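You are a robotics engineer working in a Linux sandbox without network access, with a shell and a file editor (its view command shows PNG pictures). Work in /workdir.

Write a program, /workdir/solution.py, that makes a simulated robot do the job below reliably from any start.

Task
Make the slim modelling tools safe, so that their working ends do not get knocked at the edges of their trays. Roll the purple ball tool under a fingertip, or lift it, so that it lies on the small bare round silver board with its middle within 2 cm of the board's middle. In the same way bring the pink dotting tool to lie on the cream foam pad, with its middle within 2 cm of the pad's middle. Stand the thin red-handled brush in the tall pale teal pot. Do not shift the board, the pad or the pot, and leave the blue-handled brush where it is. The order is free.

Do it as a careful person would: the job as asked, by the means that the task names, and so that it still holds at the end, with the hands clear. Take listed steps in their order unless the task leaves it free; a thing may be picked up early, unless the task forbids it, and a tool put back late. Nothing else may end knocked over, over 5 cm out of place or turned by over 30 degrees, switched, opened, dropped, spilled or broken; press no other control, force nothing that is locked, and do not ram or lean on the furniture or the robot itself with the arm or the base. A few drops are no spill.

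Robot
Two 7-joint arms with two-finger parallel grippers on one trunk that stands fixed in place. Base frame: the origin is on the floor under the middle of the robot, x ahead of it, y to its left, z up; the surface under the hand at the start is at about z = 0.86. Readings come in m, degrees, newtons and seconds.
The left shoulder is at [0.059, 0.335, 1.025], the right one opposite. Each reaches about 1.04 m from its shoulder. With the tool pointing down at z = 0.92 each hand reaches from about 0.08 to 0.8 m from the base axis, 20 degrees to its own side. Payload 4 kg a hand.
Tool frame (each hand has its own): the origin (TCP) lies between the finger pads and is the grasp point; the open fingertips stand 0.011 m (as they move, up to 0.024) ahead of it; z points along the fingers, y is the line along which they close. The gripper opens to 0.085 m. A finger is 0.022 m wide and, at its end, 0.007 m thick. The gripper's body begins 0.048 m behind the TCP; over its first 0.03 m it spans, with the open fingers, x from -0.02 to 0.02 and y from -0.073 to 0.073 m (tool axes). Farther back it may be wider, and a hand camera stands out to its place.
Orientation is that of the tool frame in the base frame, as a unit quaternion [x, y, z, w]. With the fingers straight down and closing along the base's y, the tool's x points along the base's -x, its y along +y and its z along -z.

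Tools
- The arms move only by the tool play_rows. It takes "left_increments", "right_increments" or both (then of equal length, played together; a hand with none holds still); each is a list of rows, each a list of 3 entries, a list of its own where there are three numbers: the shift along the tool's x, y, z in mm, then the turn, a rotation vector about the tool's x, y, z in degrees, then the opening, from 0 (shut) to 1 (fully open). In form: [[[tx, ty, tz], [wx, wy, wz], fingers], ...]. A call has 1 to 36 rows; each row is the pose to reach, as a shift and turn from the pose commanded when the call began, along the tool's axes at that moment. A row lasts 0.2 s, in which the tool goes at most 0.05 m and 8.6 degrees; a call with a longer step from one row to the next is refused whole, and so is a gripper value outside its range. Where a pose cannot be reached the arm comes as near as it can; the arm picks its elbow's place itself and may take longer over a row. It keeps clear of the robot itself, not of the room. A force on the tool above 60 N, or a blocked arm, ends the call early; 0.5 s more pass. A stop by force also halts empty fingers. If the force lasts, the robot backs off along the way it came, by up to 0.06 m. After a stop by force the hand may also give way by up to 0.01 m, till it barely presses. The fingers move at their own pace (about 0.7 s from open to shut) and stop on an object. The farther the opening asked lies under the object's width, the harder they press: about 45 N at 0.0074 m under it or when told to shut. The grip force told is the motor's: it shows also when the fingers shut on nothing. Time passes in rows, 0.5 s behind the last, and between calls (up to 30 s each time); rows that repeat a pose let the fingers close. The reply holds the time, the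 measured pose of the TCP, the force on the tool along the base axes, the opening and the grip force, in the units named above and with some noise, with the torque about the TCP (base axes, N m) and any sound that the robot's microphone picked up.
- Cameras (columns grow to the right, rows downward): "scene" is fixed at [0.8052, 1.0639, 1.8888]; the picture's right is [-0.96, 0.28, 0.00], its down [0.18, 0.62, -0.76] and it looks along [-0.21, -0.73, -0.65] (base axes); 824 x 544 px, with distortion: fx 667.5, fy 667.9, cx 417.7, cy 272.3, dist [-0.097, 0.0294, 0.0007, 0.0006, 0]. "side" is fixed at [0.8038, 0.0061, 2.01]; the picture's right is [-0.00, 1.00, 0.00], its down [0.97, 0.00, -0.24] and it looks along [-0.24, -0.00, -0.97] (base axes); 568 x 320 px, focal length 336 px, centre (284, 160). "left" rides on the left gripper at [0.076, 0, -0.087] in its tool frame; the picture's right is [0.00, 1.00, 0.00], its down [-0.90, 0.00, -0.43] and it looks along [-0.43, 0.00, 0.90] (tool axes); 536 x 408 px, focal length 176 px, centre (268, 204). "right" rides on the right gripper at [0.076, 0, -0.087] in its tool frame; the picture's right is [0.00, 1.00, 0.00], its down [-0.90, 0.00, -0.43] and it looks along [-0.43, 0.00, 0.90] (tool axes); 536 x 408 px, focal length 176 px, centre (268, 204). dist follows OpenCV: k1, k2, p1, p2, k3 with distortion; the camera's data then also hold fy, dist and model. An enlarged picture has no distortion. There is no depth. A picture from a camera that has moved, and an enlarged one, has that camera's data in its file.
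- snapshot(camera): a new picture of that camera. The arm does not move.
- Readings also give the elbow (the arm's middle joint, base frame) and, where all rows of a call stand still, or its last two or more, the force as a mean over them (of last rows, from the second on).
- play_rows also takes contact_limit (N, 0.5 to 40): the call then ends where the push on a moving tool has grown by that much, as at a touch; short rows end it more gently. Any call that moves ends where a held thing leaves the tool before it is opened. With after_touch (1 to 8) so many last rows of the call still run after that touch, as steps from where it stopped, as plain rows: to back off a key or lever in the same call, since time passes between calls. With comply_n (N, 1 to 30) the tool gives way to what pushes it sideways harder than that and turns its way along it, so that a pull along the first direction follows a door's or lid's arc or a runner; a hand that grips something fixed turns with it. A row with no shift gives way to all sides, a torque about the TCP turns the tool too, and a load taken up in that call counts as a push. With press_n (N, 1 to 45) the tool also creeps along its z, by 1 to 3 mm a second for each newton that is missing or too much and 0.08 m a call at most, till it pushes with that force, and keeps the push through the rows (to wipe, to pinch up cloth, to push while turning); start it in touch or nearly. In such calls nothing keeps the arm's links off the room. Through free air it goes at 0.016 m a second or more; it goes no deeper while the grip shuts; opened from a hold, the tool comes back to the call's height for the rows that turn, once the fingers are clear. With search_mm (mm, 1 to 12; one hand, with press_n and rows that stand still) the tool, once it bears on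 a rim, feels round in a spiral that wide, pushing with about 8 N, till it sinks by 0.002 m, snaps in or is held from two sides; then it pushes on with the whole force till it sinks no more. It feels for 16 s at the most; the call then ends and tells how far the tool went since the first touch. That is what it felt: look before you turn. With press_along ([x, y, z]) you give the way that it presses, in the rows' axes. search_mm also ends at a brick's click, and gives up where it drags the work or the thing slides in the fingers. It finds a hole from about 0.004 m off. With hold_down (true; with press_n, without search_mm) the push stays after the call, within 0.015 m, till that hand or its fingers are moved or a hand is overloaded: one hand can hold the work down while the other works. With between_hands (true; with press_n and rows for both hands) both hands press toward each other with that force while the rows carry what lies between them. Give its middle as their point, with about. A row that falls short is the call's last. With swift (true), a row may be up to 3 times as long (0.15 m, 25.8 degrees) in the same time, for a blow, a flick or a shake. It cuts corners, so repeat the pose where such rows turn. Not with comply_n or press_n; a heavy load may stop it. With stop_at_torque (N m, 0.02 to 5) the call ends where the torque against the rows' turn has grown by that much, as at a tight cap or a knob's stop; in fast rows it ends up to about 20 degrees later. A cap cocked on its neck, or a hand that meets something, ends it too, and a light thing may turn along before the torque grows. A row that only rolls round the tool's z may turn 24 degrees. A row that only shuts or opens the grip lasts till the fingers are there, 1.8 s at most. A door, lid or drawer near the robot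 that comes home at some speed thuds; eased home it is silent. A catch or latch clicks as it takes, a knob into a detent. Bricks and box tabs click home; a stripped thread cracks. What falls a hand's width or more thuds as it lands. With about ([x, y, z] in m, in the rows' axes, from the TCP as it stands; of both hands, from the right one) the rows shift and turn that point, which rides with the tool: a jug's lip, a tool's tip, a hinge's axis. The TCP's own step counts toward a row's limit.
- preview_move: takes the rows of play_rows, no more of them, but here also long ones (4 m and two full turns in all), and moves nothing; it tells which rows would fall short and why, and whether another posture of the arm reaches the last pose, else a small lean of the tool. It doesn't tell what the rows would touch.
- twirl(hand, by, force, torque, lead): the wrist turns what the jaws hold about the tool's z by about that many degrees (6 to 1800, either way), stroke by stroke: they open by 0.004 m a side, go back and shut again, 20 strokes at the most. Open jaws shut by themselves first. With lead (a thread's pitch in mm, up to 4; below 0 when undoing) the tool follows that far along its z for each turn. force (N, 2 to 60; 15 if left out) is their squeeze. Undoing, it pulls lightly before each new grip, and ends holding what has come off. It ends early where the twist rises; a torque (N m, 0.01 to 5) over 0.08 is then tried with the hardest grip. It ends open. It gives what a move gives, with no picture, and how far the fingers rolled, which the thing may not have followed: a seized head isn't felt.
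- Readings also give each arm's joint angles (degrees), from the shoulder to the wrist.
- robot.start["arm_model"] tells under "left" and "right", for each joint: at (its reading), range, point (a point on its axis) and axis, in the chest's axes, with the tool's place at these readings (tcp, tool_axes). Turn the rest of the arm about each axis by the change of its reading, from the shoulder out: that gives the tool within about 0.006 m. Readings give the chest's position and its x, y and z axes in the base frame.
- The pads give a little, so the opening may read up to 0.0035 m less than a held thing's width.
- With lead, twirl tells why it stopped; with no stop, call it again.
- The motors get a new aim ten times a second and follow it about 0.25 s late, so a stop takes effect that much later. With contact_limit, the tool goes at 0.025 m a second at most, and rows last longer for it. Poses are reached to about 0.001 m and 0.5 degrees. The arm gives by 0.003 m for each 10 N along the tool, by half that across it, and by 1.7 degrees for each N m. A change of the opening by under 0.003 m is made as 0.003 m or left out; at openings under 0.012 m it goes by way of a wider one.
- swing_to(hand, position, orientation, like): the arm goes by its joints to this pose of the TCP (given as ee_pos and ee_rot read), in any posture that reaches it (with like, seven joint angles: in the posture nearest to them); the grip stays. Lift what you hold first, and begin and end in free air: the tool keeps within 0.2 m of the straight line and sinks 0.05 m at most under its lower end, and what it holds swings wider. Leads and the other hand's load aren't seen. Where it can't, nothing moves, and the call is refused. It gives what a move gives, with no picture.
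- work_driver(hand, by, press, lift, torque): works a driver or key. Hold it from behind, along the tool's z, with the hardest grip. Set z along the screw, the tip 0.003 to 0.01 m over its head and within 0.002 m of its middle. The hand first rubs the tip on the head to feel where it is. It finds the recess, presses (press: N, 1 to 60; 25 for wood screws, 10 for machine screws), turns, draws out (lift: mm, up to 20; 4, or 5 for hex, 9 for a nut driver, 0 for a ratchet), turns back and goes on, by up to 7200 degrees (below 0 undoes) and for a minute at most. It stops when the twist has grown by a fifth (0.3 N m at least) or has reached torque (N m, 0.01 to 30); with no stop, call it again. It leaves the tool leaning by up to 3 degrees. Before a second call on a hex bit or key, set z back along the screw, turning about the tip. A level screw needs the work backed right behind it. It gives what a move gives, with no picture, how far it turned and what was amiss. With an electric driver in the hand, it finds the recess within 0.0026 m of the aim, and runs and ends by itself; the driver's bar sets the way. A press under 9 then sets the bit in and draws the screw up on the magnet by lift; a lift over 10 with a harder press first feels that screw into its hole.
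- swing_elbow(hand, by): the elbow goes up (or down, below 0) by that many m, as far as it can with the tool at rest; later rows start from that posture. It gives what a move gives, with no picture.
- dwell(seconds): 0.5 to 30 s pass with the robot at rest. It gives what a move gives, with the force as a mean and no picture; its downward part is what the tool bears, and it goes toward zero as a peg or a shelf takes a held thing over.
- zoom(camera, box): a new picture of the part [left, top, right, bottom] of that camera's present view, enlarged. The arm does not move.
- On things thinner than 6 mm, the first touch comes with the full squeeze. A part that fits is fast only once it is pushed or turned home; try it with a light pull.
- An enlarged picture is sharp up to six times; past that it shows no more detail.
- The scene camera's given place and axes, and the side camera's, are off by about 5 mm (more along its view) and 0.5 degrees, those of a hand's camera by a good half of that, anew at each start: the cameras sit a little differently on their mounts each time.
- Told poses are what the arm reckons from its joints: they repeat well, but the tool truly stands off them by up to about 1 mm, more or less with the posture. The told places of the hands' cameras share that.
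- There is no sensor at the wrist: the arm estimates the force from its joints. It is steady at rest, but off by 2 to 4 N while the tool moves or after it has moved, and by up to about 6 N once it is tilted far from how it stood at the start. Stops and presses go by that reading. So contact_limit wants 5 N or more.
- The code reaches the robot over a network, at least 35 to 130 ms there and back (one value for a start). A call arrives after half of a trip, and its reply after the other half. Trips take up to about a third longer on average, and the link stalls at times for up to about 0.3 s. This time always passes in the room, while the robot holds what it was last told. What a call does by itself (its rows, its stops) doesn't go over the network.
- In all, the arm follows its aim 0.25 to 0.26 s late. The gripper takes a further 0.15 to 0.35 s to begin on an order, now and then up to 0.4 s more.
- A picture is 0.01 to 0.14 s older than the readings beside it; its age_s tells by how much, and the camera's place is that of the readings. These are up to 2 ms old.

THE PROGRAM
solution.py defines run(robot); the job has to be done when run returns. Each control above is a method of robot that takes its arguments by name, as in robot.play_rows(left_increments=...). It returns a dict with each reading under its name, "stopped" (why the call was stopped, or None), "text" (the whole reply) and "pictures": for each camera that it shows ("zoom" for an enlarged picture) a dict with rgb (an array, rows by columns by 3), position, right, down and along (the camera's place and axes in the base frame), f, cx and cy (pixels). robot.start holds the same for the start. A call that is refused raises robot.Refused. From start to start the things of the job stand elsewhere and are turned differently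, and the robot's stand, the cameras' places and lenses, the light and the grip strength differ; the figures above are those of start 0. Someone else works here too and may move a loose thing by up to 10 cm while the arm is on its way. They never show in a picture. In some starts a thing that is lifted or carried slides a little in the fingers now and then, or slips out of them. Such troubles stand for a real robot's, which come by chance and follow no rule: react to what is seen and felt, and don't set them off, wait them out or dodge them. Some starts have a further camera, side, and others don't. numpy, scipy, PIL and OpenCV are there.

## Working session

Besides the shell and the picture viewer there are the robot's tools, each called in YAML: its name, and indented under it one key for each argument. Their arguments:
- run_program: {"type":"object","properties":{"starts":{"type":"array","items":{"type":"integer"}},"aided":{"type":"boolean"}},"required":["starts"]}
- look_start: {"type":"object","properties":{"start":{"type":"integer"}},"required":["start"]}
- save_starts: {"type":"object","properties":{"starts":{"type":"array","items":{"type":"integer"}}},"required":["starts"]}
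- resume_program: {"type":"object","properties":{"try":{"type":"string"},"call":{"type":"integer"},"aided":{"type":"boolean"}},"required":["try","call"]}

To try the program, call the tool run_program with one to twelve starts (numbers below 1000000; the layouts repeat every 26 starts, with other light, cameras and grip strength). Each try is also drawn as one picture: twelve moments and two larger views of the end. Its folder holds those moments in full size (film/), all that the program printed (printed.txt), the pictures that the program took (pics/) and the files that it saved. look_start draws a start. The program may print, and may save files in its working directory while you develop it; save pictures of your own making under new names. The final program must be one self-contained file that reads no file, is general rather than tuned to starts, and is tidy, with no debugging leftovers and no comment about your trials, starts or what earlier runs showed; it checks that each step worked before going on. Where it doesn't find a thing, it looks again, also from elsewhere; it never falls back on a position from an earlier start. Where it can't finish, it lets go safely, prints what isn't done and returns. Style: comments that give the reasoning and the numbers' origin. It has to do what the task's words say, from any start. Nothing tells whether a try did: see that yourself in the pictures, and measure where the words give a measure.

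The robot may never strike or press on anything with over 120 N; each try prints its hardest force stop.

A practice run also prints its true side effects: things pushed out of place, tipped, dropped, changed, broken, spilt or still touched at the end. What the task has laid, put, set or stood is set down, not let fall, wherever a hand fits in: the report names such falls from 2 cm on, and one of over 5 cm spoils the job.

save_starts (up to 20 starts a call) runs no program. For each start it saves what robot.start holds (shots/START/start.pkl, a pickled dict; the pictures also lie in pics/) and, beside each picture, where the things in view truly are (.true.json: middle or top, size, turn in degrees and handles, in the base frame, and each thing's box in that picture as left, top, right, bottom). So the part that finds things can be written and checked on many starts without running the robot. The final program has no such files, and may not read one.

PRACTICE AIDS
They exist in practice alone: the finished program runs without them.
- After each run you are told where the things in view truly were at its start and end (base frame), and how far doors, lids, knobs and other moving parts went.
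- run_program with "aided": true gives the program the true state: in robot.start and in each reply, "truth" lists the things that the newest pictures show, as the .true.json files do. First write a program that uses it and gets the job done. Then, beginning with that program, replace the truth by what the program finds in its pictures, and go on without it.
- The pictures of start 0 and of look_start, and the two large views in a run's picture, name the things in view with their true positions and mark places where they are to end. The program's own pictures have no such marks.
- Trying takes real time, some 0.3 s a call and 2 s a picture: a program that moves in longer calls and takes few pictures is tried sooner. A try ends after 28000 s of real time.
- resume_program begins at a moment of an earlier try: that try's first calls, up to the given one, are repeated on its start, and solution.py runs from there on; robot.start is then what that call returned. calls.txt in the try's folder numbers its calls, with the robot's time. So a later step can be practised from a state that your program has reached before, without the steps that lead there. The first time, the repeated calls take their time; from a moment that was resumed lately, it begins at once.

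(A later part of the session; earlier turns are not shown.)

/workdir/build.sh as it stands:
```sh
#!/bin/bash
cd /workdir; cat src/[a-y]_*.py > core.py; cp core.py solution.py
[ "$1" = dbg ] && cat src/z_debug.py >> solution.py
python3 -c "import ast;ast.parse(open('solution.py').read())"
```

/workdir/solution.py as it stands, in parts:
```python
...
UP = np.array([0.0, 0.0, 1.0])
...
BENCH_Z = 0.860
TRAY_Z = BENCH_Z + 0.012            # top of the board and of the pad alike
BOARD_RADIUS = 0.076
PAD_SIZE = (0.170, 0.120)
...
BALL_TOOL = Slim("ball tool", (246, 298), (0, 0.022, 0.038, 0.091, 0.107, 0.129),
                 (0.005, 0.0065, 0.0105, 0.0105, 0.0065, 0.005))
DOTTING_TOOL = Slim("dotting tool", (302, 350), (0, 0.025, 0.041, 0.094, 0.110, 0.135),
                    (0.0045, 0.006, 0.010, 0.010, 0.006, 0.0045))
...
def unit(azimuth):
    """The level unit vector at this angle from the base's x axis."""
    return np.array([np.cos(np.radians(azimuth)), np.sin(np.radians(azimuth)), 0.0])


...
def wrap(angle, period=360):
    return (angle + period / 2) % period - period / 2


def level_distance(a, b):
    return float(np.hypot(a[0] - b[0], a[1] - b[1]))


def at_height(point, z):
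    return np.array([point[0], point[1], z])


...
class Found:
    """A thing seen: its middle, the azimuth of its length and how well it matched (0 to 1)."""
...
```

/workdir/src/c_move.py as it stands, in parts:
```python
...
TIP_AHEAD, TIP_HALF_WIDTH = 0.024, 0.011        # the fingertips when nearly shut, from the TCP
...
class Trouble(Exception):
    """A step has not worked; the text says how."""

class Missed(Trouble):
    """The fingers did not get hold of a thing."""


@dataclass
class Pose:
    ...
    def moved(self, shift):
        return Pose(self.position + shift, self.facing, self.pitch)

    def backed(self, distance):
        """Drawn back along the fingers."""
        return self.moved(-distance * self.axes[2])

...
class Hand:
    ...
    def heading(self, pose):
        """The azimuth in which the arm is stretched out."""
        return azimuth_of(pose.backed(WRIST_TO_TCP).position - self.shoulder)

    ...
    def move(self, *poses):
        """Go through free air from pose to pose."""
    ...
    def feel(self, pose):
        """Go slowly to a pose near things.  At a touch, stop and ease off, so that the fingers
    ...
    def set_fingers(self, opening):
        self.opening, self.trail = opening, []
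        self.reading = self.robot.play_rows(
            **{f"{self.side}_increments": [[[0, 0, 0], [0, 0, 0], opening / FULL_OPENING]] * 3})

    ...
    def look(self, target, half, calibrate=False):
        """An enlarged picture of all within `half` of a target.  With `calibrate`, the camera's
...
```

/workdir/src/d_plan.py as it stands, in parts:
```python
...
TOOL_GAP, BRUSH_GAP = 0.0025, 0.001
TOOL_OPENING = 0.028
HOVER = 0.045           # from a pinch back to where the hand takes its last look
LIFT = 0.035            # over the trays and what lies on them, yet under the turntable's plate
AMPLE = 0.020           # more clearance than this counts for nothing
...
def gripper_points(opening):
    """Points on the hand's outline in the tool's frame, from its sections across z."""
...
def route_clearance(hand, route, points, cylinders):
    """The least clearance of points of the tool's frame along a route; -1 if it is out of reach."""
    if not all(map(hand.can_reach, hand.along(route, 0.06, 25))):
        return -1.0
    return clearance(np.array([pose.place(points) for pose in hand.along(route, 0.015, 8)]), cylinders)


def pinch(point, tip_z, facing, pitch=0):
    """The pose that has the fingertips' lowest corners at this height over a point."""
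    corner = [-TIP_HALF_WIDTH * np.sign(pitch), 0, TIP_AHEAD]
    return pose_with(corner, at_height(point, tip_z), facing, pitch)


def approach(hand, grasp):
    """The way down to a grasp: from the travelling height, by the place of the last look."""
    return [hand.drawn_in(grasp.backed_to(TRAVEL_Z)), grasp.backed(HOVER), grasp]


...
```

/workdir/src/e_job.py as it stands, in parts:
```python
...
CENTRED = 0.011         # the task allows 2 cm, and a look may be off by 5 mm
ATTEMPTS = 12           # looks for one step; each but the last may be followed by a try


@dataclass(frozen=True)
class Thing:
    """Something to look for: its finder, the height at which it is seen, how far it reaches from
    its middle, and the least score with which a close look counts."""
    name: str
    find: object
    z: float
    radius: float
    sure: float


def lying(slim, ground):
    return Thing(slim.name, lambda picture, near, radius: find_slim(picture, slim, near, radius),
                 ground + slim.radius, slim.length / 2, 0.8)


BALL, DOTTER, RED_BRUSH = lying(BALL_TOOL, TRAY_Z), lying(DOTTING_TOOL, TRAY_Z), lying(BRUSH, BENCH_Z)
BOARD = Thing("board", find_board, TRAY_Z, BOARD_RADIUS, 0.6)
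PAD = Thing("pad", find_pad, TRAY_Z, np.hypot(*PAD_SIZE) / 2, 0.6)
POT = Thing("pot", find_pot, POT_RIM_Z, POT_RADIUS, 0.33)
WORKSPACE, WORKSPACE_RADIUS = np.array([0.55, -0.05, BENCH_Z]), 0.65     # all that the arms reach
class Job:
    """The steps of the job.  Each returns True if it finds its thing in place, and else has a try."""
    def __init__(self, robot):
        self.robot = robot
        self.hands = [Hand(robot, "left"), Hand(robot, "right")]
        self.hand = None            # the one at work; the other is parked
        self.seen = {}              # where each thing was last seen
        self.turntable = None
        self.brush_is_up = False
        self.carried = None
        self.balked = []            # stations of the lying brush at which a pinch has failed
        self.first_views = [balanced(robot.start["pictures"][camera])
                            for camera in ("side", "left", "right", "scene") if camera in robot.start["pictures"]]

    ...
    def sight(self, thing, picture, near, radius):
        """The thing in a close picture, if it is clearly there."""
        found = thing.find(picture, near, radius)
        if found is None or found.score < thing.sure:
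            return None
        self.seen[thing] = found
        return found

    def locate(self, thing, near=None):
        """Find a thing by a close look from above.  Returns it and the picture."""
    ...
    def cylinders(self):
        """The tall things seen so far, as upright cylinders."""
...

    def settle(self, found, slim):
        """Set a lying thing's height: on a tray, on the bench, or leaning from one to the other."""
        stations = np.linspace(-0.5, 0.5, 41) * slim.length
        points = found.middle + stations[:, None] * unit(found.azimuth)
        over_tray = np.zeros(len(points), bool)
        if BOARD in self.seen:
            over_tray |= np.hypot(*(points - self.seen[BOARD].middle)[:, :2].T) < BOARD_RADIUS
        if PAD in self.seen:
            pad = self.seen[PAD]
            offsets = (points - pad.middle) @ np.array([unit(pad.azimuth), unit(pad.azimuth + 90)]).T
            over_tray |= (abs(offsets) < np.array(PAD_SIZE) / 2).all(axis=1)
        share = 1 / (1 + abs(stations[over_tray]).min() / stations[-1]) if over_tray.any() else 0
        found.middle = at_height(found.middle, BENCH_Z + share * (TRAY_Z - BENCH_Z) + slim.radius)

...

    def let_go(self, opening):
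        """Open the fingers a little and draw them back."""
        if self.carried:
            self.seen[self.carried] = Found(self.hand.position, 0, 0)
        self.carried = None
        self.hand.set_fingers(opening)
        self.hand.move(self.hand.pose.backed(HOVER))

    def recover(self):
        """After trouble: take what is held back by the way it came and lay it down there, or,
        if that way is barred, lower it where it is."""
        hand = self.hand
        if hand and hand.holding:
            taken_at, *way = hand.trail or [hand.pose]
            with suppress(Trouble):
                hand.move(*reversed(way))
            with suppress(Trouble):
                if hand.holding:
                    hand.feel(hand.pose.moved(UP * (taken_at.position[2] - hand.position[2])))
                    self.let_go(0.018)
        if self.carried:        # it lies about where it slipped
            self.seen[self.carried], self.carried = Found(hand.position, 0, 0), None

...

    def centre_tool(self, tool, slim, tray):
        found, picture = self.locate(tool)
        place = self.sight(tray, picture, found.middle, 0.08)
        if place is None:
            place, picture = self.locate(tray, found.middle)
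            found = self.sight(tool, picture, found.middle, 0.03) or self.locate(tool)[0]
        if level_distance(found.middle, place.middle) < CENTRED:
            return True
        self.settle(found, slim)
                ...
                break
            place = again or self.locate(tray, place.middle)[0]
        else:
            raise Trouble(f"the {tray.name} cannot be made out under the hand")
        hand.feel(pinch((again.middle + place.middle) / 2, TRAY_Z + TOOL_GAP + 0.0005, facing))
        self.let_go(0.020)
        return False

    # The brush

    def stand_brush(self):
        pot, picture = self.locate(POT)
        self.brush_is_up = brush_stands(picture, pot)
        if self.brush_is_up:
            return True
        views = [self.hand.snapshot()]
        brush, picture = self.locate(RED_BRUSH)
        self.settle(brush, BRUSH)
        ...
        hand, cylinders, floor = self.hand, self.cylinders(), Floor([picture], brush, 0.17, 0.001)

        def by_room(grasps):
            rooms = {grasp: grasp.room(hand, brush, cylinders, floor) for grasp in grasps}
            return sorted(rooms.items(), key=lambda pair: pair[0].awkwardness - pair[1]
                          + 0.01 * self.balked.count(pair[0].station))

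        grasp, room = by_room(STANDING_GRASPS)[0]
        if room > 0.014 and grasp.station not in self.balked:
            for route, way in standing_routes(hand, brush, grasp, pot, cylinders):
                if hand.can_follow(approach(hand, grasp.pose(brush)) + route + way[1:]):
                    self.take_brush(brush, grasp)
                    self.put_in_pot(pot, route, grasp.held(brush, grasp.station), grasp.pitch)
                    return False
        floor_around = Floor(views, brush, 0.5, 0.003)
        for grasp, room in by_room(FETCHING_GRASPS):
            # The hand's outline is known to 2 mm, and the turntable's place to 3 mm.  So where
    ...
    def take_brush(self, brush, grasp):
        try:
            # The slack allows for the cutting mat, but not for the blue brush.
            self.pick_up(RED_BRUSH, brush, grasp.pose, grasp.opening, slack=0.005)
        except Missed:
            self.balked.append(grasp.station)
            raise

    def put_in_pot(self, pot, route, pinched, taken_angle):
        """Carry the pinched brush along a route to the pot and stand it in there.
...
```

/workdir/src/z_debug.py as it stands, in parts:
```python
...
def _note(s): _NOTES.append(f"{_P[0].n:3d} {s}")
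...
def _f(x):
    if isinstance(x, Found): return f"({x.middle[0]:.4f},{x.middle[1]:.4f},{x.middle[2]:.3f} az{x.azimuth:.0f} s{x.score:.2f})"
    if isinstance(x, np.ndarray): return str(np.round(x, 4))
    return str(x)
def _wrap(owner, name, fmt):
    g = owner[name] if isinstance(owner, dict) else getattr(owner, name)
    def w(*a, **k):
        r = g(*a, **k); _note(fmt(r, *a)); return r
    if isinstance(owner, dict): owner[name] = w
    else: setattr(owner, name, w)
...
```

```bash
cd /workdir && cp -r src /tmp/src_bak1 && python3 - <<'E'
def rep(p, a, b):
    s=open(p).read(); assert s.count(a)==1,(p,a,s.count(a)); open(p,'w').write(s.replace(a,b))
rep('src/c_move.py','''class Missed(Trouble):
    """The fingers did not get hold of a thing."""


''','')
rep('src/d_plan.py','''TOOL_OPENING = 0.028
''','')
rep('src/d_plan.py','''@dataclass(frozen=True)
class BrushGrasp:''','''@dataclass(frozen=True)
class ToolGrasp:
    """An upright pinch this far from a modelling tool's middle, with the tips just over the ground."""
    station: float
    opening: float
    flip: float
    ground: float

    def pose(self, tool):
        return pinch(tool.middle + self.station * unit(tool.azimuth), self.ground + TOOL_GAP,
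                     tool.azimuth + self.flip)


# Stations and openings, best first.  The narrow ones are for a tool that has rolled off its tray
# and lies tight beside it; they leave 4 mm on each side of the thickest part.
TOOL_PINCHES = [(0, 0.028)] + [(station, 0.018) for station in (0, 0.035, -0.035, 0.05, -0.05)]


@dataclass(frozen=True)
class BrushGrasp:''')
p='src/e_job.py'
rep(p,"ATTEMPTS = 12           # looks for one step; each but the last may be followed by a try",
      "ATTEMPTS = 12           # the brush may need two tries even if all goes well, and may slip in each")
rep(p,"        self.balked = []            # stations of the lying brush at which a pinch has failed",
      "        self.balked = []            # the thing and the station of each pinch that has failed")
s=open(p).read()
a=s.index('    def settle(self'); b=s.index('    def let_go(self')
s=s[:a]+'''    def off_trays(self, points):
        """How far each point lies outside the trays seen so far; below 0 it is over one."""
        off = np.full(len(points), np.inf)
        if BOARD in self.seen:
            off = np.minimum(off, np.hypot(*(points - self.seen[BOARD].middle)[:, :2].T) - BOARD_RADIUS)
        if PAD in self.seen:
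            pad = self.seen[PAD]
            offsets = (points - pad.middle) @ np.array([unit(pad.azimuth), unit(pad.azimuth + 90)]).T
            off = np.minimum(off, (abs(offsets) - np.array(PAD_SIZE) / 2).max(axis=1))
        return off

    def settle(self, found, slim):
        """Set a lying thing's height: on a tray, on the bench, or leaning from one to the other.
        Returns whether its middle is over a tray."""
        stations = np.linspace(-0.5, 0.5, 41) * slim.length
        over_tray = self.off_trays(found.middle + stations[:, None] * unit(found.azimuth)) < 0
        share = 1 / (1 + abs(stations[over_tray]).min() / stations[-1]) if over_tray.any() else 0
        found.middle = at_height(found.middle, BENCH_Z + share * (TRAY_Z - BENCH_Z) + slim.radius)
        return share > 0.9

    # Taking and laying down

    def pick_up(self, thing, found, grasp, slack):
        """Pinch a lying thing.  A touch up to `slack` short of the pinch is taken to be the ground."""
        hand = self.hand
        hand.set_fingers(grasp.opening)
        hand.move(*approach(hand, grasp.pose(found))[:2])
        picture = hand.look(found.middle, thing.radius + 0.04, calibrate=True)
        again = self.sight(thing, picture, found.middle, 0.04)
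        turned = again and wrap(again.azimuth - found.azimuth, 180)
        if again is None or level_distance(again.middle, found.middle) > 0.015 or abs(turned) > 8:
            raise Trouble(f"the {thing.name} is no longer where it was")
        pose = grasp.pose(Found(again.middle, found.azimuth + turned, again.score))
        hand.move(pose.backed(HOVER))
        if hand.feel(pose) <= slack:
            hand.set_fingers(0)
        if not hand.holding:
            self.balked.append((thing, grasp.station))
            raise Trouble(f"the fingers did not get hold of the {thing.name}")
        self.carried = thing

'''+s[b:]
a=s.index('    def centre_tool(self'); b=s.index('    # The brush\n')
s=s[:a]+'''    def tool_grasp(self, tool, found, ground, turn):
        """The best pinch for a tool that is afterwards to be turned by that much."""
        hand = self.hand

        def merit(grasp):
            route, points = approach(hand, grasp.pose(found)), gripper_points(grasp.opening)
            room = route_clearance(hand, route, points, self.cylinders())
            if ground < TRAY_Z:     # the lowest 12 mm of the fingers need 5 mm of room from the trays
                tips = route[-1].place(points[points[:, 2] > TIP_AHEAD - 0.012])
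                room = min(room, AMPLE - 0.005 + self.off_trays(tips).min())
            # Of two ways round that are equally clear, take the one with less roll of the wrist.
            roll = wrap(route[-1].facing + turn / 2 - hand.heading(route[-1]))
            return (room - 0.0005 * TOOL_PINCHES.index((grasp.station, grasp.opening)) - 0.000001 * abs(roll)
                    - 0.002 * self.balked.count((tool, grasp.station)))

        return max((ToolGrasp(*where, flip, ground) for where in TOOL_PINCHES for flip in (0, 180)), key=merit)

    def centre_tool(self, tool, slim, tray):
        found, picture = self.locate(tool)
        place = self.sight(tray, picture, found.middle, 0.08)
        if place is None:
            place, picture = self.locate(tray, found.middle)
            found = self.sight(tool, picture, found.middle, 0.03) or self.locate(tool)[0]
        if level_distance(found.middle, place.middle) < CENTRED:
            return True
        hand = self.hand
        # On the pad the tool is laid lengthwise, which keeps its ends farthest from the edges.
        turn = wrap(place.azimuth - found.azimuth, 180) if tray is PAD else 0
        grasp = self.tool_grasp(tool, found, TRAY_Z if self.settle(found, slim) else BENCH_Z, turn)
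        # It might lie on a tray that has not been seen yet, 12 mm higher than supposed.
        self.pick_up(tool, found, grasp, slack=0.015)
        hand.move(pinch(hand.position, TRAY_Z + TOOL_GAP + LIFT, hand.pose.facing))
        facing = hand.pose.facing + turn

        def laid_at(middle):
            return pinch(middle + grasp.station * unit(facing - grasp.flip), TRAY_Z + TOOL_GAP + 0.0005, facing)

        for _ in range(3):
            hand.move(laid_at(place.middle).moved(UP * LIFT))
            again = self.sight(tray, hand.look(place.middle, 0.15), place.middle, 0.05)
            if again and level_distance(again.middle, place.middle) < 0.012:
                break
            place = again or self.locate(tray, place.middle)[0]
        else:
            raise Trouble(f"the {tray.name} cannot be made out under the hand")
        hand.feel(laid_at((again.middle + place.middle) / 2))
        self.let_go(0.020)
        return False

'''+s[b:]
open(p,'w').write(s)
rep(p,'''                          + 0.01 * self.balked.count(pair[0].station))''','''                          + 0.01 * self.balked.count((RED_BRUSH, pair[0].station)))''')
rep(p,"if room > 0.014 and grasp.station not in self.balked:","if room > 0.014 and (RED_BRUSH, grasp.station) not in self.balked:")
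rep(p,'''        try:
            # The slack allows for the cutting mat, but not for the blue brush.
            self.pick_up(RED_BRUSH, brush, grasp.pose, grasp.opening, slack=0.005)
        except Missed:
            self.balked.append(grasp.station)
            raise
''','''        """The slack allows for the cutting mat under it, but not for the blue brush."""
        self.pick_up(RED_BRUSH, brush, grasp, slack=0.005)
''')
rep(p,'''            with suppress(Trouble):
                hand.move(*reversed(way))
            with suppress(Trouble):''','''            with suppress(Trouble, self.robot.Refused):
                hand.move(*reversed(way))
            with suppress(Trouble, self.robot.Refused):''')
E
cat > src/z_stage.py <<'E'

# ===== staging: the robot first lays the things in awkward places =====
_rng = np.random.default_rng(int(_time.time()))
_st = Job.see_through; _state = {}
def _stage(job):
    for tool, slim, tray in ((BALL, BALL_TOOL, BOARD), (DOTTER, DOTTING_TOOL, PAD)):
        found, picture = job.locate(tool); place = job.sight(tray, picture, found.middle, .08); hand = job.hand
        job.pick_up(tool, found, job.tool_grasp(tool, found, TRAY_Z, 0), .015)
        hand.move(hand.pose.moved(UP * LIFT))
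        if tool is BALL:
            d = _rng.choice([75, 100, -60]); r = _rng.uniform(.084, .100); target = place.middle + r * unit(d); facing = wrap(d + _rng.choice([45, 70, 90]), 180)
        else:
            r = _rng.uniform(.07, .09); target = place.middle + r * unit(0); facing = _rng.choice([40, 65, 80, 88])
        _note(f"STAGE {tool.name} r {r:.3f} facing {facing}")
        hand.move(pinch(target, TRAY_Z + LIFT, facing)); hand.feel(pinch(target, TRAY_Z + .003, facing)); job.let_go(.02); job.seen[tool] = found
    job.seen.clear()
def _see(self, step):
    if not _state:
        _state[1] = 1; _stage(self); _note("STAGED")
    return _st(self, step)
Job.see_through = _see
_sr = standing_routes
def standing_routes(hand, brush, grasp, pot, cylinders):
    if 2 not in _state:
        _state[2] = 1; pot.middle += _rng.uniform(0.07, 0.10) * unit(_rng.uniform(60, 300)); _note(f"FAKE pot {_f(pot)}")
    return _sr(hand, brush, grasp, pot, cylinders)
E
cat >> src/z_debug.py <<'E'
_wrap(Job, "tool_grasp", lambda r, *a: f"grasp {r}")
E
./build.sh dbg; cat src/z_stage.py >> solution.py; cat /tmp/pot.txt; python3 -c "import solution"
```

```text
(no output)
```

```bash
cd /workdir && python3 - <<'E'
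def rep(p, a, b):
    s=open(p).read(); assert s.count(a)==1,(p,a,s.count(a)); open(p,'w').write(s.replace(a,b))
rep('src/e_job.py','''            # Of two ways round that are equally clear, take the one with less roll of the wrist.
            roll = wrap(route[-1].facing + turn / 2 - hand.heading(route[-1]))
            return (room - 0.0005 * TOOL_PINCHES.index((grasp.station, grasp.opening)) - 0.000001 * abs(roll)
                    - 0.002 * self.balked.count((tool, grasp.station)))
''','''            # A step down the list costs 1 mm of room; the wrist's roll decides between equals.
            rank = TOOL_PINCHES.index((grasp.station, grasp.opening))
            rank += 1.5 * self.balked.count((tool, grasp.station))
            rank += abs(wrap(route[-1].facing + turn / 2 - hand.heading(route[-1]))) / 360
            return room - 0.001 * rank
''')
E
./build.sh dbg; cat src/z_stage.py >> solution.py; python3 -c "import solution"; sleep 200; cat /tmp/pot.txt
```

```text
pot left n 52 vis 12 ok 16 score [0.19, 0.24, 0.39] err [6.0, 11.0, 15.0] bad 0 []
pot right n 52 vis 52 ok 48 score [0.21, 0.35, 0.55] err [3.0, 7.0, 10.0] bad 3 [(50, 0.23, [0.61, -0.71]), (2, 0.18, [0.67, -0.6]), (18, 0.16, [0.65, -0.7])]
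pot scene n 52 vis 52 ok 52 score [0.32, 0.37, 0.54] err [10.0, 30.0, 39.0] bad 0 []
pot side n 52 vis 52 ok 50 score [0.26, 0.52, 0.71] err [5.0, 10.0, 14.0] bad 0 []
pot snap n 34 vis 28 ok 24 score [0.42, 0.52, 0.62] err [3.0, 6.0, 8.0] bad 2 [('012_start34:54', 0.32, [0.7, -0.64]), ('012_start32:79', 0.22, [0.57, -0.54])]
pot zoom n 117 vis 37 ok 38 score [0.31, 0.46, 0.67] err [2.0, 6.0, 8.0] bad 0 []
```

run_program:
  starts: [64,55,58,42,43,47]
  aided: true

```text
start 64: the program ran to its end; ended at 318 s after 173 calls; force stops 0; side effects: none; picture: runs/015_start64/film.png
truly, at the start (base frame, m): ball tool middle [0.443, 0.344, 0.877], turned -78.0 degrees; small cake board middle [0.404, 0.334, 0.866], turned -78.0 degrees; dotting tool middle [0.405, -0.02, 0.877], turned -90.0 degrees; cream drying pad top [0.45, -0.02, 0.872], turned -90.0 degrees; dusting brush middle [0.69, -0.245, 0.865], turned 1.0 degrees; brush pot top [0.409, -0.37, 0.868], turned 161.0 degrees; brush pot middle [0.409, -0.37, 0.908], turned 161.0 degrees; drying pad middle [0.45, -0.02, 0.866], turned -90.0 degrees; sugar blossom middle [0.645, 0.235, 0.877], turned -90.0 degrees; sugar blossom middle [0.648, 0.268, 0.877], turned -67.0 degrees; sugar blossom middle [0.646, 0.301, 0.877], turned -44.0 degrees; glue brush middle [0.685, -0.285, 0.865], turned -2.0 degrees; sugar perch middle [0.652, 0.345, 0.88], turned -90.0 degrees; sugar roof panel middle [0.71, -0.11, 0.865], turned -90.0 degrees; sugar bird middle [0.707, 0.243, 0.877], turned -82.0 degrees; drying pad middle [0.685, 0.295, 0.869], turned -94.0 degrees
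truly, at the end (base frame, m): ball tool middle [0.404, 0.334, 0.877], turned -35.0 degrees; small cake board middle [0.404, 0.334, 0.866], turned -78.0 degrees; dotting tool middle [0.449, -0.02, 0.877], turned 89.0 degrees; cream drying pad top [0.45, -0.02, 0.872], turned -90.0 degrees; dusting brush middle [0.415, -0.339, 0.963], turned 77.0 degrees; brush pot top [0.409, -0.37, 0.868], turned 161.0 degrees; brush pot middle [0.409, -0.37, 0.908], turned 161.0 degrees; display cake middle [0.705, -0.485, 0.992], turned -90.0 degrees; display board middle [0.705, -0.485, 0.937], turned -90.0 degrees; turntable plate middle [0.705, -0.485, 0.925], turned to -0.0 degrees (shut 0.0, open 360.0); gum paste sheet middle [0.64, 0.51, 0.872]; sugar perch middle [0.652, 0.345, 0.88], turned -90.0 degrees; rolling board middle [0.645, 0.565, 0.865], turned -89.0 degrees; sugar blossom middle [0.646, 0.301, 0.877], turned -44.0 degrees; cake turntable middle [0.705, -0.485, 0.888], turned -90.0 degrees; gum paste ball middle [0.65, 0.63, 0.884]
truly, parts that move: turntable plate turns from 0 (shut) to 360 (open) degrees: -0 at the start, -0 to -0 on the way, -0 at the end
  [149] STOP stopped in row 19 (right hand): the force on the tool changed by as much as was asked; the

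start 55: the program ran to its end; ended at 323 s after 173 calls; force stops 0; side effects: none; picture: runs/015_start55/film.png
truly, at the start (base frame, m): ball tool middle [0.543, 0.152, 0.877], turned 180.0 degrees; small cake board middle [0.542, 0.192, 0.866], turned 180.0 degrees; dotting tool middle [0.502, -0.099, 0.877], turned -90.0 degrees; cream drying pad top [0.5, -0.07, 0.872], turned -90.0 degrees; dusting brush middle [0.74, -0.295, 0.865], turned 1.0 degrees; brush pot top [0.494, -0.439, 0.868], turned -20.0 degrees; drying pad middle [0.5, -0.07, 0.866], turned -90.0 degrees; sugar blossom middle [0.695, 0.185, 0.877], turned -90.0 degrees; sugar blossom middle [0.698, 0.218, 0.877], turned -67.0 degrees; brush pot middle [0.494, -0.439, 0.908], turned -20.0 degrees; sugar blossom middle [0.696, 0.251, 0.877], turned -44.0 degrees; sugar bird middle [0.757, 0.193, 0.877], turned -82.0 degrees; drying pad middle [0.735, 0.245, 0.869], turned -94.0 degrees; sugar disc middle [0.76, 0.247, 0.876], turned -90.0 degrees; sugar roof panel middle [0.77, -0.07, 0.865], turned -90.0 degrees
truly, at the end (base frame, m): ball tool middle [0.545, 0.191, 0.877], turned 163.0 degrees; small cake board middle [0.542, 0.192, 0.866], turned 180.0 degrees; dotting tool middle [0.496, -0.07, 0.877], turned -90.0 degrees; cream drying pad top [0.5, -0.07, 0.872], turned -90.0 degrees; dusting brush middle [0.516, -0.416, 0.963], turned 47.0 degrees; brush pot top [0.494, -0.439, 0.868], turned -20.0 degrees; brush pot middle [0.494, -0.439, 0.908], turned -20.0 degrees; display cake middle [0.755, -0.535, 0.992], turned -90.0 degrees; gum paste sheet middle [0.69, 0.46, 0.872]; display board middle [0.755, -0.535, 0.937], turned -90.0 degrees; rolling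 board middle [0.695, 0.515, 0.865], turned -88.0 degrees; gum paste ball middle [0.7, 0.58, 0.884]; turntable plate middle [0.755, -0.535, 0.925], turned to -0.0 degrees (shut 0.0, open 360.0); dried paste offcut middle [0.641, 0.674, 0.862], turned -55.0 degrees; sugar blossom middle [0.696, 0.251, 0.877], turned -44.0 degrees; cake turntable middle [0.755, -0.535, 0.888], turned -90.0 degrees
truly, parts that move: turntable plate turns from 0 (shut) to 360 (open) degrees: -0 at the start, -0 to -0 on the way, -0 at the end

start 58: the program ran to its end; ended at 308 s after 172 calls; force stops 0; side effects: none; picture: runs/015_start58/film.png
truly, at the start (base frame, m): ball tool middle [0.495, 0.197, 0.877], turned -162.0 degrees; small cake board middle [0.481, 0.235, 0.866], turned -162.0 degrees; dotting tool middle [0.428, 0.015, 0.877], turned -90.0 degrees; cream drying pad top [0.45, 0.03, 0.872], turned -90.0 degrees; dusting brush middle [0.69, -0.195, 0.865], turned 1.0 degrees; brush pot top [0.324, -0.309, 0.868], turned -128.0 degrees; drying pad middle [0.45, 0.03, 0.866], turned -90.0 degrees; brush pot middle [0.324, -0.309, 0.908], turned -128.0 degrees; sugar blossom middle [0.645, 0.285, 0.877], turned -90.0 degrees; sugar blossom middle [0.648, 0.318, 0.877], turned -67.0 degrees; sugar blossom middle [0.646, 0.351, 0.877], turned -44.0 degrees; sugar bird middle [0.707, 0.293, 0.877], turned -82.0 degrees; sugar roof panel middle [0.72, 0.03, 0.865], turned -90.0 degrees; drying pad middle [0.685, 0.345, 0.869], turned -94.0 degrees; sugar disc middle [0.71, 0.347, 0.876], turned -90.0 degrees; sugar roof panel middle [0.71, -0.06, 0.865], turned -90.0 degrees
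truly, at the end (base frame, m): ball tool middle [0.485, 0.234, 0.877], turned 165.0 degrees; small cake board middle [0.481, 0.235, 0.866], turned -162.0 degrees; dotting tool middle [0.449, 0.031, 0.877], turned 89.0 degrees; cream drying pad top [0.45, 0.03, 0.872], turned -90.0 degrees; dusting brush middle [0.33, -0.34, 0.962], turned -78.0 degrees; brush pot top [0.324, -0.309, 0.868], turned -128.0 degrees; display cake middle [0.705, -0.435, 0.992], turned -90.0 degrees; brush pot middle [0.324, -0.309, 0.908], turned -128.0 degrees; display board middle [0.705, -0.435, 0.937], turned -90.0 degrees; turntable plate middle [0.705, -0.435, 0.925], turned to -0.0 degrees (shut 0.0, open 360.0); sugar blossom middle [0.646, 0.351, 0.877], turned -44.0 degrees; gum paste sheet middle [0.64, 0.56, 0.872]; sugar blossom middle [0.648, 0.318, 0.877], turned -67.0 degrees; sponge middle [0.61, -0.64, 0.876]; sugar blossom middle [0.645, 0.285, 0.877], turned -90.0 degrees; cake turntable middle [0.705, -0.435, 0.888], turned -90.0 degrees
truly, parts that move: turntable plate turns from 0 (shut) to 360 (open) degrees: -0 at the start, -0 to -0 on the way, -0 at the end

start 42: the program ran to its end; ended at 442 s after 235 calls; force stops 0; side effects: none; picture: runs/015_start42/film.png
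truly, at the start (base frame, m): ball tool middle [0.466, 0.287, 0.877], turned 168.0 degrees; small cake board middle [0.473, 0.326, 0.866], turned 168.0 degrees; dotting tool middle [0.449, -0.077, 0.877], turned -90.0 degrees; cream drying pad top [0.5, -0.07, 0.872], turned -90.0 degrees; dusting brush middle [0.74, -0.295, 0.865], turned 1.0 degrees; brush pot top [0.371, -0.265, 0.868], turned -2.0 degrees; brush pot middle [0.371, -0.265, 0.908], turned -2.0 degrees; drying pad middle [0.5, -0.07, 0.866], turned -90.0 degrees; sugar blossom middle [0.695, 0.185, 0.877], turned -90.0 degrees; sugar blossom middle [0.698, 0.218, 0.877], turned -67.0 degrees; sugar blossom middle [0.696, 0.251, 0.877], turned -44.0 degrees; drying pad middle [0.735, 0.245, 0.869], turned -94.0 degrees; sugar bird middle [0.757, 0.193, 0.877], turned -82.0 degrees; sugar roof panel middle [0.76, -0.16, 0.865], turned -90.0 degrees; sugar disc middle [0.76, 0.247, 0.876], turned -90.0 degrees; glue brush middle [0.735, -0.335, 0.865], turned -2.0 degrees
truly, at the end (base frame, m): ball tool middle [0.476, 0.325, 0.877], turned 165.0 degrees; small cake board middle [0.473, 0.326, 0.866], turned 168.0 degrees; dotting tool middle [0.502, -0.066, 0.877], turned -90.0 degrees; cream drying pad top [0.504, -0.07, 0.872], turned -90.0 degrees; dusting brush middle [0.391, -0.29, 0.963], turned -46.0 degrees; brush pot top [0.37, -0.265, 0.868], turned -2.0 degrees; brush pot middle [0.37, -0.265, 0.908], turned -2.0 degrees; display cake middle [0.755, -0.535, 0.992], turned -90.0 degrees; gum paste sheet middle [0.69, 0.46, 0.872]; display board middle [0.755, -0.535, 0.937], turned -90.0 degrees; rolling board middle [0.695, 0.515, 0.865], turned -88.0 degrees; turntable plate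 middle [0.755, -0.535, 0.925], turned to -0.0 degrees (shut 0.0, open 360.0); gum paste ball middle [0.7, 0.58, 0.884]; dried paste offcut middle [0.641, 0.674, 0.862], turned -55.0 degrees; sugar blossom middle [0.696, 0.251, 0.877], turned -44.0 degrees; cake turntable middle [0.755, -0.535, 0.888], turned -90.0 degrees
truly, parts that move: kitchen scale tare button slides from 0 (shut) to 2 (open) mm: -0 at the start, -0 to -0 on the way, -0 at the end; turntable plate turns from 0 (shut) to 360 (open) degrees: -0 at the start, -0 to -0 on the way, -0 at the end
trying again, as the pad cannot be made out under the hand

start 43: the program ran to its end; ended at 81 s after 32 calls; force stops 0; side effects: none; picture: runs/015_start43/film.png
truly, at the start (base frame, m): ball tool middle [0.559, 0.119, 0.877], turned -97.0 degrees; small cake board middle [0.519, 0.123, 0.866], turned -97.0 degrees; dotting tool middle [0.478, -0.07, 0.877], turned -90.0 degrees; cream drying pad top [0.5, -0.07, 0.872], turned -90.0 degrees; dusting brush middle [0.74, -0.295, 0.865], turned 1.0 degrees; brush pot top [0.416, -0.446, 0.868], turned 42.0 degrees; brush pot middle [0.416, -0.446, 0.908], turned 42.0 degrees; drying pad middle [0.5, -0.07, 0.866], turned -90.0 degrees; sugar blossom middle [0.695, 0.185, 0.877], turned -90.0 degrees; sugar blossom middle [0.698, 0.218, 0.877], turned -67.0 degrees
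truly, at the end (base frame, m): ball tool middle [0.568, 0.04, 0.871], turned 29.0 degrees; small cake board middle [0.519, 0.123, 0.866], turned -97.0 degrees; dotting tool middle [0.587, -0.077, 0.866], turned -100.0 degrees; cream drying pad top [0.501, -0.07, 0.872], turned -90.0 degrees; dusting brush middle [0.74, -0.295, 0.865], turned 1.0 degrees; brush pot top [0.416, -0.446, 0.868], turned 42.0 degrees; drying pad middle [0.501, -0.07, 0.866], turned -90.0 degrees; sugar roof panel middle [0.77, -0.07, 0.865], turned -90.0 degrees; sugar roof panel middle [0.76, -0.16, 0.865], turned -90.0 degrees; sugar blossom middle [0.695, 0.185, 0.877], turned -90.0 degrees; sugar blossom middle [0.698, 0.218, 0.877], turned -67.0 degrees; sugar base plate middle [0.865, -0.165, 0.865], turned -86.0 degrees; glue brush middle [0.735, -0.335, 0.865], turned -2.0 degrees; sugar bird middle [0.757, 0.193, 0.877], turned -82.0 degrees; cutting mat middle [0.867, 0.05, 0.861], turned -90.0 degrees; sugar birdhouse middle [0.88, 0.05, 0.908], turned -88.0 degrees
truly, parts that move: kitchen scale tare button slides from 0 (shut) to 2 (open) mm: -0 at the start, -0 to -0 on the way, -0 at the end; turntable plate turns from 0 (shut) to 360 (open) degrees: -0 at the start, -0 to -0 on the way, -0 at the end
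CRASH le "solution.py", line 1290, in _see
    _state[1] = 1; _stage(self); _note("STAGED")
                   ~~~~~~^^^^^^
  File "solution.py", line 1286, in _stage
    hand.move(pinch(target, TRAY_Z + LIFT, facing)); hand.feel(pinch(target, TRAY_Z + .003, facing)); job.let_go(.02); job.seen[tool] = found
    ~~~~~~~~~^^^^^^^^^^^^^^^^^^^^^^^^^^^^^^^^^^^^^^
  File "solution.py", line 523, in move
    stopped = self.glide(pose, 0.02 if self.holding else 0.03)
  File "solution.py", line 514, in glide
    raise Trouble("it slipped out of the fingers")
<run_path>.Trouble: it slipped out of the fingers

start 47: the program ran to its end; ended at 316 s after 173 calls; force stops 0; side effects: none; picture: runs/015_start47/film.png
truly, at the start (base frame, m): ball tool middle [0.515, 0.203, 0.877], turned -54.0 degrees; small cake board middle [0.483, 0.179, 0.866], turned -54.0 degrees; dotting tool middle [0.493, -0.148, 0.877], turned -90.0 degrees; cream drying pad top [0.5, -0.12, 0.872], turned -90.0 degrees; dusting brush middle [0.74, -0.345, 0.865], turned 1.0 degrees; brush pot top [0.544, -0.341, 0.868], turned -125.0 degrees; brush pot middle [0.544, -0.341, 0.908], turned -125.0 degrees; sugar blossom middle [0.695, 0.135, 0.877], turned -90.0 degrees; sugar blossom middle [0.698, 0.168, 0.877], turned -67.0 degrees; sugar blossom middle [0.696, 0.201, 0.877], turned -44.0 degrees; drying pad middle [0.5, -0.12, 0.866], turned -90.0 degrees; sugar perch middle [0.702, 0.245, 0.88], turned -90.0 degrees; drying pad middle [0.735, 0.195, 0.869], turned -94.0 degrees; sugar bird middle [0.757, 0.143, 0.877], turned -82.0 degrees; sugar disc middle [0.76, 0.197, 0.876], turned -90.0 degrees; sugar heart middle [0.762, 0.25, 0.876], turned -102.0 degrees
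truly, at the end (base frame, m): ball tool middle [0.483, 0.178, 0.877], turned 29.0 degrees; small cake board middle [0.483, 0.179, 0.866], turned -54.0 degrees; dotting tool middle [0.501, -0.119, 0.877], turned -90.0 degrees; cream drying pad top [0.5, -0.12, 0.872], turned -90.0 degrees; dusting brush middle [0.563, -0.315, 0.962], turned 56.0 degrees; brush pot top [0.544, -0.341, 0.868], turned -125.0 degrees; brush pot middle [0.544, -0.341, 0.908], turned -125.0 degrees; display cake middle [0.755, -0.585, 0.992], turned -90.0 degrees; gum paste sheet middle [0.69, 0.41, 0.872]; gum paste ball middle [0.7, 0.53, 0.884]; rolling board middle [0.695, 0.465, 0.865], turned -88.0 degrees; dried paste offcut middle [0.641, 0.624, 0.862], turned -55.0 degrees; kitchen scale tare button middle [0.624, 0.68, 0.879], slid to -0.0 (shut 0.0, open 0.002); display board middle [0.755, -0.585, 0.937], turned -90.0 degrees; turntable plate middle [0.755, -0.585, 0.925], turned to -0.0 degrees (shut 0.0, open 360.0); glue brush middle [0.735, -0.385, 0.865], turned -2.0 degrees
truly, parts that move: kitchen scale tare button slides from 0 (shut) to 2 (open) mm: -0 at the start, -0 to -0 on the way, -0 at the end; turntable plate turns from 0 (shut) to 360 (open) degrees: -0 at the start, -0 to -0 on the way, -0 at the end
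```

```bash
cd /workdir && grep -E "grasp|STAGE" runs/015_*/notes.txt | cut -c1-150; sed -n 1,70p runs/015_start42/notes.txt; python3 lg.py 015_start42 20 130 | cut -c1-260
```

```text
runs/015_start42/notes.txt:  7 grasp ToolGrasp(station=0, opening=0.028, flip=180, ground=0.872)
runs/015_start42/notes.txt: 15 STAGE ball tool r 0.095 facing -15.0
runs/015_start42/notes.txt: 28 grasp ToolGrasp(station=0, opening=0.028, flip=180, ground=0.872)
runs/015_start42/notes.txt: 36 STAGE dotting tool r 0.078 facing 88
runs/015_start42/notes.txt: 40 STAGED
runs/015_start42/notes.txt: 51 grasp ToolGrasp(station=-0.035, opening=0.018, flip=180, ground=0.86)
runs/015_start42/notes.txt: 79 grasp ToolGrasp(station=0.035, opening=0.018, flip=0, ground=0.86)
runs/015_start42/notes.txt:130 grasp ToolGrasp(station=0, opening=0.028, flip=0, ground=0.86)
runs/015_start43/notes.txt:  6 grasp ToolGrasp(station=0, opening=0.028, flip=180, ground=0.872)
runs/015_start43/notes.txt: 14 STAGE ball tool r 0.095 facing 30.0
runs/015_start43/notes.txt: 23 grasp ToolGrasp(station=0, opening=0.028, flip=0, ground=0.872)
runs/015_start43/notes.txt: 31 STAGE dotting tool r 0.075 facing 65
runs/015_start47/notes.txt:  6 grasp ToolGrasp(station=0, opening=0.028, flip=180, ground=0.872)
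runs/015_start47/notes.txt: 14 STAGE ball tool r 0.095 facing 30.0
runs/015_start47/notes.txt: 23 grasp ToolGrasp(station=0, opening=0.028, flip=180, ground=0.872)
runs/015_start47/notes.txt: 31 STAGE dotting tool r 0.075 facing 65
runs/015_start47/notes.txt: 35 STAGED
runs/015_start47/notes.txt: 46 grasp ToolGrasp(station=0.05, opening=0.018, flip=0, ground=0.86)
runs/015_start47/notes.txt: 74 grasp ToolGrasp(station=0, opening=0.028, flip=0, ground=0.86)
runs/015_start55/notes.txt:  6 grasp ToolGrasp(station=0, opening=0.028, flip=0, ground=0.872)
runs/015_start55/notes.txt: 14 STAGE ball tool r 0.095 facing -15.0
runs/015_start55/notes.txt: 23 grasp ToolGrasp(station=0, opening=0.028, flip=0, ground=0.872)
runs/015_start55/notes.txt: 31 STAGE dotting tool r 0.086 facing 80
runs/015_start55/notes.txt: 35 STAGED
runs/015_start55/notes.txt: 46 grasp ToolGrasp(station=-0.05, opening=0.018, flip=0, ground=0.86)
runs/015_start55/notes.txt: 74 grasp ToolGrasp(station=0, opening=0.018, flip=180, ground=0.86)
runs/015_start58/notes.txt:  6 grasp ToolGrasp(station=0, opening=0.028, flip=0, ground=0.872)
runs/015_start58/notes.txt: 14 STAGE ball tool r 0.100 facing -15.0
runs/015_start58/notes.txt: 22 grasp ToolGrasp(station=0, opening=0.028, flip=180, ground=0.872)
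runs/015_start58/notes.txt: 30 STAGE dotting tool r 0.089 facing 40
runs/015_start58/notes.txt: 34 STAGED
runs/015_start58/notes.txt: 44 grasp ToolGrasp(station=0.05, opening=0.018, flip=0, ground=0.86)
runs/015_start58/notes.txt: 70 grasp ToolGrasp(station=0, opening=0.028, flip=180, ground=0.86)
runs/015_start64/notes.txt:  6 grasp ToolGrasp(station=0, opening=0.028, flip=180, ground=0.872)
runs/015_start64/notes.txt: 14 STAGE ball tool r 0.097 facing -35.0
runs/015_start64/notes.txt: 22 grasp ToolGrasp(station=0, opening=0.028, flip=0, ground=0.872)
runs/015_start64/notes.txt: 30 STAGE dotting tool r 0.074 facing 40
runs/015_start64/notes.txt: 34 STAGED
runs/015_start64/notes.txt: 44 grasp ToolGrasp(station=-0.035, opening=0.018, flip=0, ground=0.86)
runs/015_start64/notes.txt: 70 grasp ToolGrasp(station=0, opening=0.018, flip=180, ground=0.86)
  7 sight ball tool (0.4657,0.2875,0.877 az168 s0.98)
  7 sight board (0.4762,0.3250,0.872 az0 s0.91)
  7 grasp ToolGrasp(station=0, opening=0.028, flip=180, ground=0.872)
 11 finger_offset -0.1
 11 sight ball tool (0.4647,0.2865,0.877 az348 s0.97)
 15 STAGE ball tool r 0.095 facing -15.0
 23 sight dotting tool None
 28 sight dotting tool (0.4472,-0.0780,0.877 az270 s0.98)
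 28 sight pad (0.4967,-0.0645,0.872 az90 s0.70)
 28 grasp ToolGrasp(station=0, opening=0.028, flip=180, ground=0.872)
 32 finger_offset -3.2
 32 sight dotting tool (0.4492,-0.0760,0.877 az90 s0.96)
 36 STAGE dotting tool r 0.078 facing 88
 40 STAGED
 45 sight ball tool (0.5196,0.2366,0.877 az345 s0.99)
 48 sight ball tool (0.5225,0.2352,0.877 az165 s0.98)
 48 sight board None
 51 sight board (0.4760,0.3252,0.872 az0 s0.88)
 51 sight ball tool (0.5222,0.2368,0.877 az165 s0.98)
 51 grasp ToolGrasp(station=-0.035, opening=0.018, flip=180, ground=0.86)
 55 finger_offset 0.0
 55 sight ball tool (0.5200,0.2348,0.872 az165 s0.97)
 61 sight board (0.4745,0.3252,0.872 az0 s0.86)
 68 sight ball tool (0.4757,0.3259,0.877 az345 s0.98)
 68 sight board (0.4757,0.3259,0.872 az0 s0.92)
 71 sight dotting tool None
 76 sight dotting tool (0.5667,-0.0692,0.877 az88 s0.97)
 79 sight dotting tool (0.5736,-0.0701,0.877 az88 s0.96)
 79 sight pad (0.5038,-0.0679,0.872 az90 s0.66)
 79 grasp ToolGrasp(station=0.035, opening=0.018, flip=0, ground=0.86)
 83 finger_offset -3.5
 83 sight dotting tool (0.5740,-0.0626,0.865 az88 s0.94)
 89 sight pad None
 92 sight pad (0.5083,-0.0679,0.872 az90 s0.73)
 94 sight pad None
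 97 sight pad (0.5083,-0.0679,0.872 az90 s0.75)
 99 sight pad None
102 sight pad (0.5083,-0.0679,0.872 az90 s0.75)
114 sight dotting tool None
119 sight dotting tool None
124 sight dotting tool (0.4625,-0.2699,0.877 az291 s0.94)
127 sight dotting tool (0.4619,-0.2818,0.877 az110 s0.96)
127 sight pad None
130 sight pad (0.5083,-0.0679,0.872 az90 s0.75)
130 sight dotting tool (0.4649,-0.2665,0.877 az291 s0.94)
130 grasp ToolGrasp(station=0, opening=0.028, flip=0, ground=0.86)
134 finger_offset -2.6
134 sight dotting tool (0.4601,-0.2796,0.865 az290 s0.97)
140 sight pad None
143 sight pad (0.5038,-0.0679,0.872 az90 s0.68)
145 sight pad (0.4993,-0.0679,0.872 az90 s0.62)
152 sight dotting tool (0.5015,-0.0637,0.877 az90 s0.99)
152 sight pad (0.5060,-0.0682,0.872 az90 s0.69)
155 sight pot (0.3700,-0.2660,0.955 az0 s0.69)
155 stands False
159 sight red brush (0.7079,-0.2958,0.864 az361 s0.99)
160 turntable (0.7549,-0.5314,0.923 az0 s0.96)
162 take BrushGrasp(station=0.13, toward_handle=False, pitch=10) clear 20 route [0.76 -0.29 0.92 f1] [0.76 -0.25 0.92 f1] [0.76 -0.25 0.94 f1] [0.53 -0.37 0.94 f-105] [0.53 -0.37 0.92 f-105]
166 finger_offset -3.1
166 sight red brush (0.7107,-0.2968,0.864 az1 s0.94)
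181 sight pot (0.3690,-0.2680,0.955 az0 s0.65)
181 stands False
185 sight red brush (0.5418,-0.3114,0.864 az255 s0.99)
186 turntable (0.7549,-0.5314,0.923 az0 s0.96)
186 FAKE pot (0.3807,-0.1708,0.955 az0 s0.65)
187 take BrushGrasp(station=0.135, toward_handle=True, pitch=25) clear 20 route [0.53 -0.36 0.92 f75] [0.53 -0.36 1.11 f75] [0.38 -0.17 1.14 f137]
191 finger_offset -3.3
191 sight red brush (0.5421,-0.3111,0.864 az255 s0.98)
200 sight pot None
204 sight pot (0.3707,-0.2638,0.955 az0 s0.68)
 34 play_ r t74.5 p[ 0.4494 -0.0764  0.8992] w0.0288 F[0.2, 0.6, 2.5] feel
 35 play_ r t76.1 p[ 0.4494 -0.0764  0.8992] w0.0096 F[0.2, 0.4, 2.5] | dot ((0.45, -0.077, 0.877), -90.0, 2)
 36 play_ r t77.5 p[ 0.4487 -0.0767  0.9336] w0.0096 F[-0.1, 0.2, 0.4] | dot ((0.449, -0.077, 0.912), -90.0, 3)
 37 play_ r t79.9 p[ 0.5749 -0.0641  0.931 ] w0.0096 F[-1.2, -0.2, -0.2] | dot ((0.575, -0.065, 0.909), -92.0, 2)
 38 play_ r t83.1 p[ 0.5755 -0.0639  0.8995] w0.0096 F[0.2, 0.2, 1.7] feel | dot ((0.576, -0.065, 0.877), -92.0, 3)
 39 play_ r t84.7 p[ 0.5757 -0.0642  0.8997] w0.0205 F[0.8, -1.3, 0.0] | dot ((0.574, -0.065, 0.865), -93.0, 5)
 57 play_ l t113.0 p[0.5538 0.2257 0.8868] w0.0177 F[-1.0, 0.9, -0.9] feel
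 58 play_ l t114.6 p[0.5538 0.2257 0.8869] w0.0093 F[-1.0, 0.8, -0.8] | ball ((0.522, 0.235, 0.871), 165.0, 120)
 59 play_ l t116.2 p[0.5542 0.2254 0.9332] w0.0093 F[-1.0, -0.1, -1.4] | ball ((0.522, 0.235, 0.918), 165.0, 120)
 60 play_ l t118.4 p[0.51   0.3163 0.9341] w0.0093 F[-0.2, -1.1, -1.4] | ball ((0.478, 0.325, 0.918), 165.0, 120)
 62 play_ l t122.0 p[0.5084 0.3155 0.8986] w0.0093 F[-0.7, 0.2, 0.2] feel | ball ((0.476, 0.325, 0.883), 165.0, 120)
 63 play_ l t123.6 p[0.5084 0.3155 0.8986] w0.0205 F[-0.4, 0.3, 0.5] | ball ((0.476, 0.325, 0.877), 165.0, 117)
 85 play_ r t158.4 p[ 0.5757 -0.0277  0.8885] w0.0177 F[0.0, -0.9, 5.2] feel | pad ((0.5, -0.07, 0.865), -90.0, 0)
 86 play_ r t160.0 p[ 0.5751 -0.0271  0.8884] w0.0084 F[-1.2, -0.5, 5.5] | dot ((0.573, -0.065, 0.865), -93.0, 7) | pad ((0.504, -0.07, 0.865), -90.0, 0)
 87 play_ r t161.7 p[ 0.5758 -0.0277  0.9321] w0.0084 F[-2.3, -1.3, -1.6] | dot ((0.574, -0.065, 0.909), -93.0, 7) | pad ((0.504, -0.07, 0.866), -90.0, 0)
 88 play_ r t163.5 p[ 0.5035 -0.0323  0.9333] w0.0084 F[2.5, -0.1, 0.6] | dot ((0.503, -0.07, 0.91), -91.0, 7)
 90 play_ r t166.8 p[ 0.5034 -0.0324  1.1102] w0.0084 F[-2.0, 0.3, -0.4] | dot ((0.503, -0.07, 1.087), -91.0, 8)
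 91 play_ r t170.0 p[ 0.4613 -0.0933  1.1097] w0.0084 F[-1.3, 0.8, 0.1] | dot ((0.429, -0.112, 1.086), -150.0, 7)
 93 play_ r t174.6 p[ 0.5083 -0.0339  0.9337] w0.0084 F[-1.3, -0.4, 1.9] | dot ((0.508, -0.071, 0.91), -91.0, 7)
 95 play_ r t177.8 p[ 0.5084 -0.0334  1.1096] w0.0084 F[-2.2, -1.0, 0.6] | dot ((0.508, -0.071, 1.086), -91.0, 7)
 96 play_ r t181.0 p[ 0.4652 -0.0933  1.1106] w0.0084 F[0.3, 1.6, -0.2] | dot ((0.432, -0.112, 1.087), -150.0, 7)
 98 play_ r t185.7 p[ 0.5082 -0.0332  0.9335] w0.0084 F[-2.5, -2.6, 2.9] | dot ((0.507, -0.071, 0.91), -92.0, 7)
100 play_ r t189.1 p[ 0.5087 -0.033   1.1099] w0.0084 F[-0.5, 0.9, -0.9] | dot ((0.508, -0.071, 1.086), -92.0, 7)
101 play_ r t192.3 p[ 0.4658 -0.0933  1.1105] w0.0084 F[0.6, -0.9, 1.3] | dot ((0.433, -0.112, 1.087), -150.0, 6)
103 play_ r t196.7 p[ 0.5081 -0.0327  1.1097] w0.0084 F[-1.0, -2.3, 2.0] | dot ((0.507, -0.07, 1.086), -92.0, 7)
104 play_ r t199.5 p[ 0.5078 -0.0339  0.9332] w0.0084 F[0.0, 0.0, 1.1] | dot ((0.507, -0.071, 0.909), -92.0, 6)
105 play_ r t202.8 p[ 0.4651 -0.093   1.1113] w0.0081 F[0.3, -0.7, -1.8] | dot ((0.432, -0.112, 1.087), -150.0, 7)
106 play_ r t206.0 p[ 0.5082 -0.0332  1.109 ] w0.0081 F[-1.0, -2.1, 1.2] | dot ((0.507, -0.071, 1.085), -92.0, 6)
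107 play_ r t208.8 p[ 0.5094 -0.034   0.9344] w0.0081 F[0.6, 0.1, 0.8] | dot ((0.509, -0.071, 0.91), -91.0, 7)
108 play_ r t212.0 p[ 0.4607 -0.0933  1.1094] w0.0081 F[-0.8, 0.5, -0.5] | dot ((0.428, -0.112, 1.085), -150.0, 7)
109 play_ r t215.2 p[ 0.5034 -0.0317  1.1103] w0.0081 F[-1.5, -0.6, 1.4] | dot ((0.502, -0.069, 1.086), -92.0, 6)
110 play_ r t216.8 p[ 0.5033 -0.0318  1.0212] w0.0 F[0.7, -0.6, 1.2] STOP stopped in row 5 (right hand): the held thing left the tool; the commanded pose is now the measured one | dot ((0.52, -0.256, 0.865), -70.0, 12)
111 play_ r t218.4 p[ 0.5031 -0.0322  1.1099] w0.0 F[-1.4, 0.3, -0.2] | dot ((0.46, -0.278, 0.865), -70.0, 16)
```

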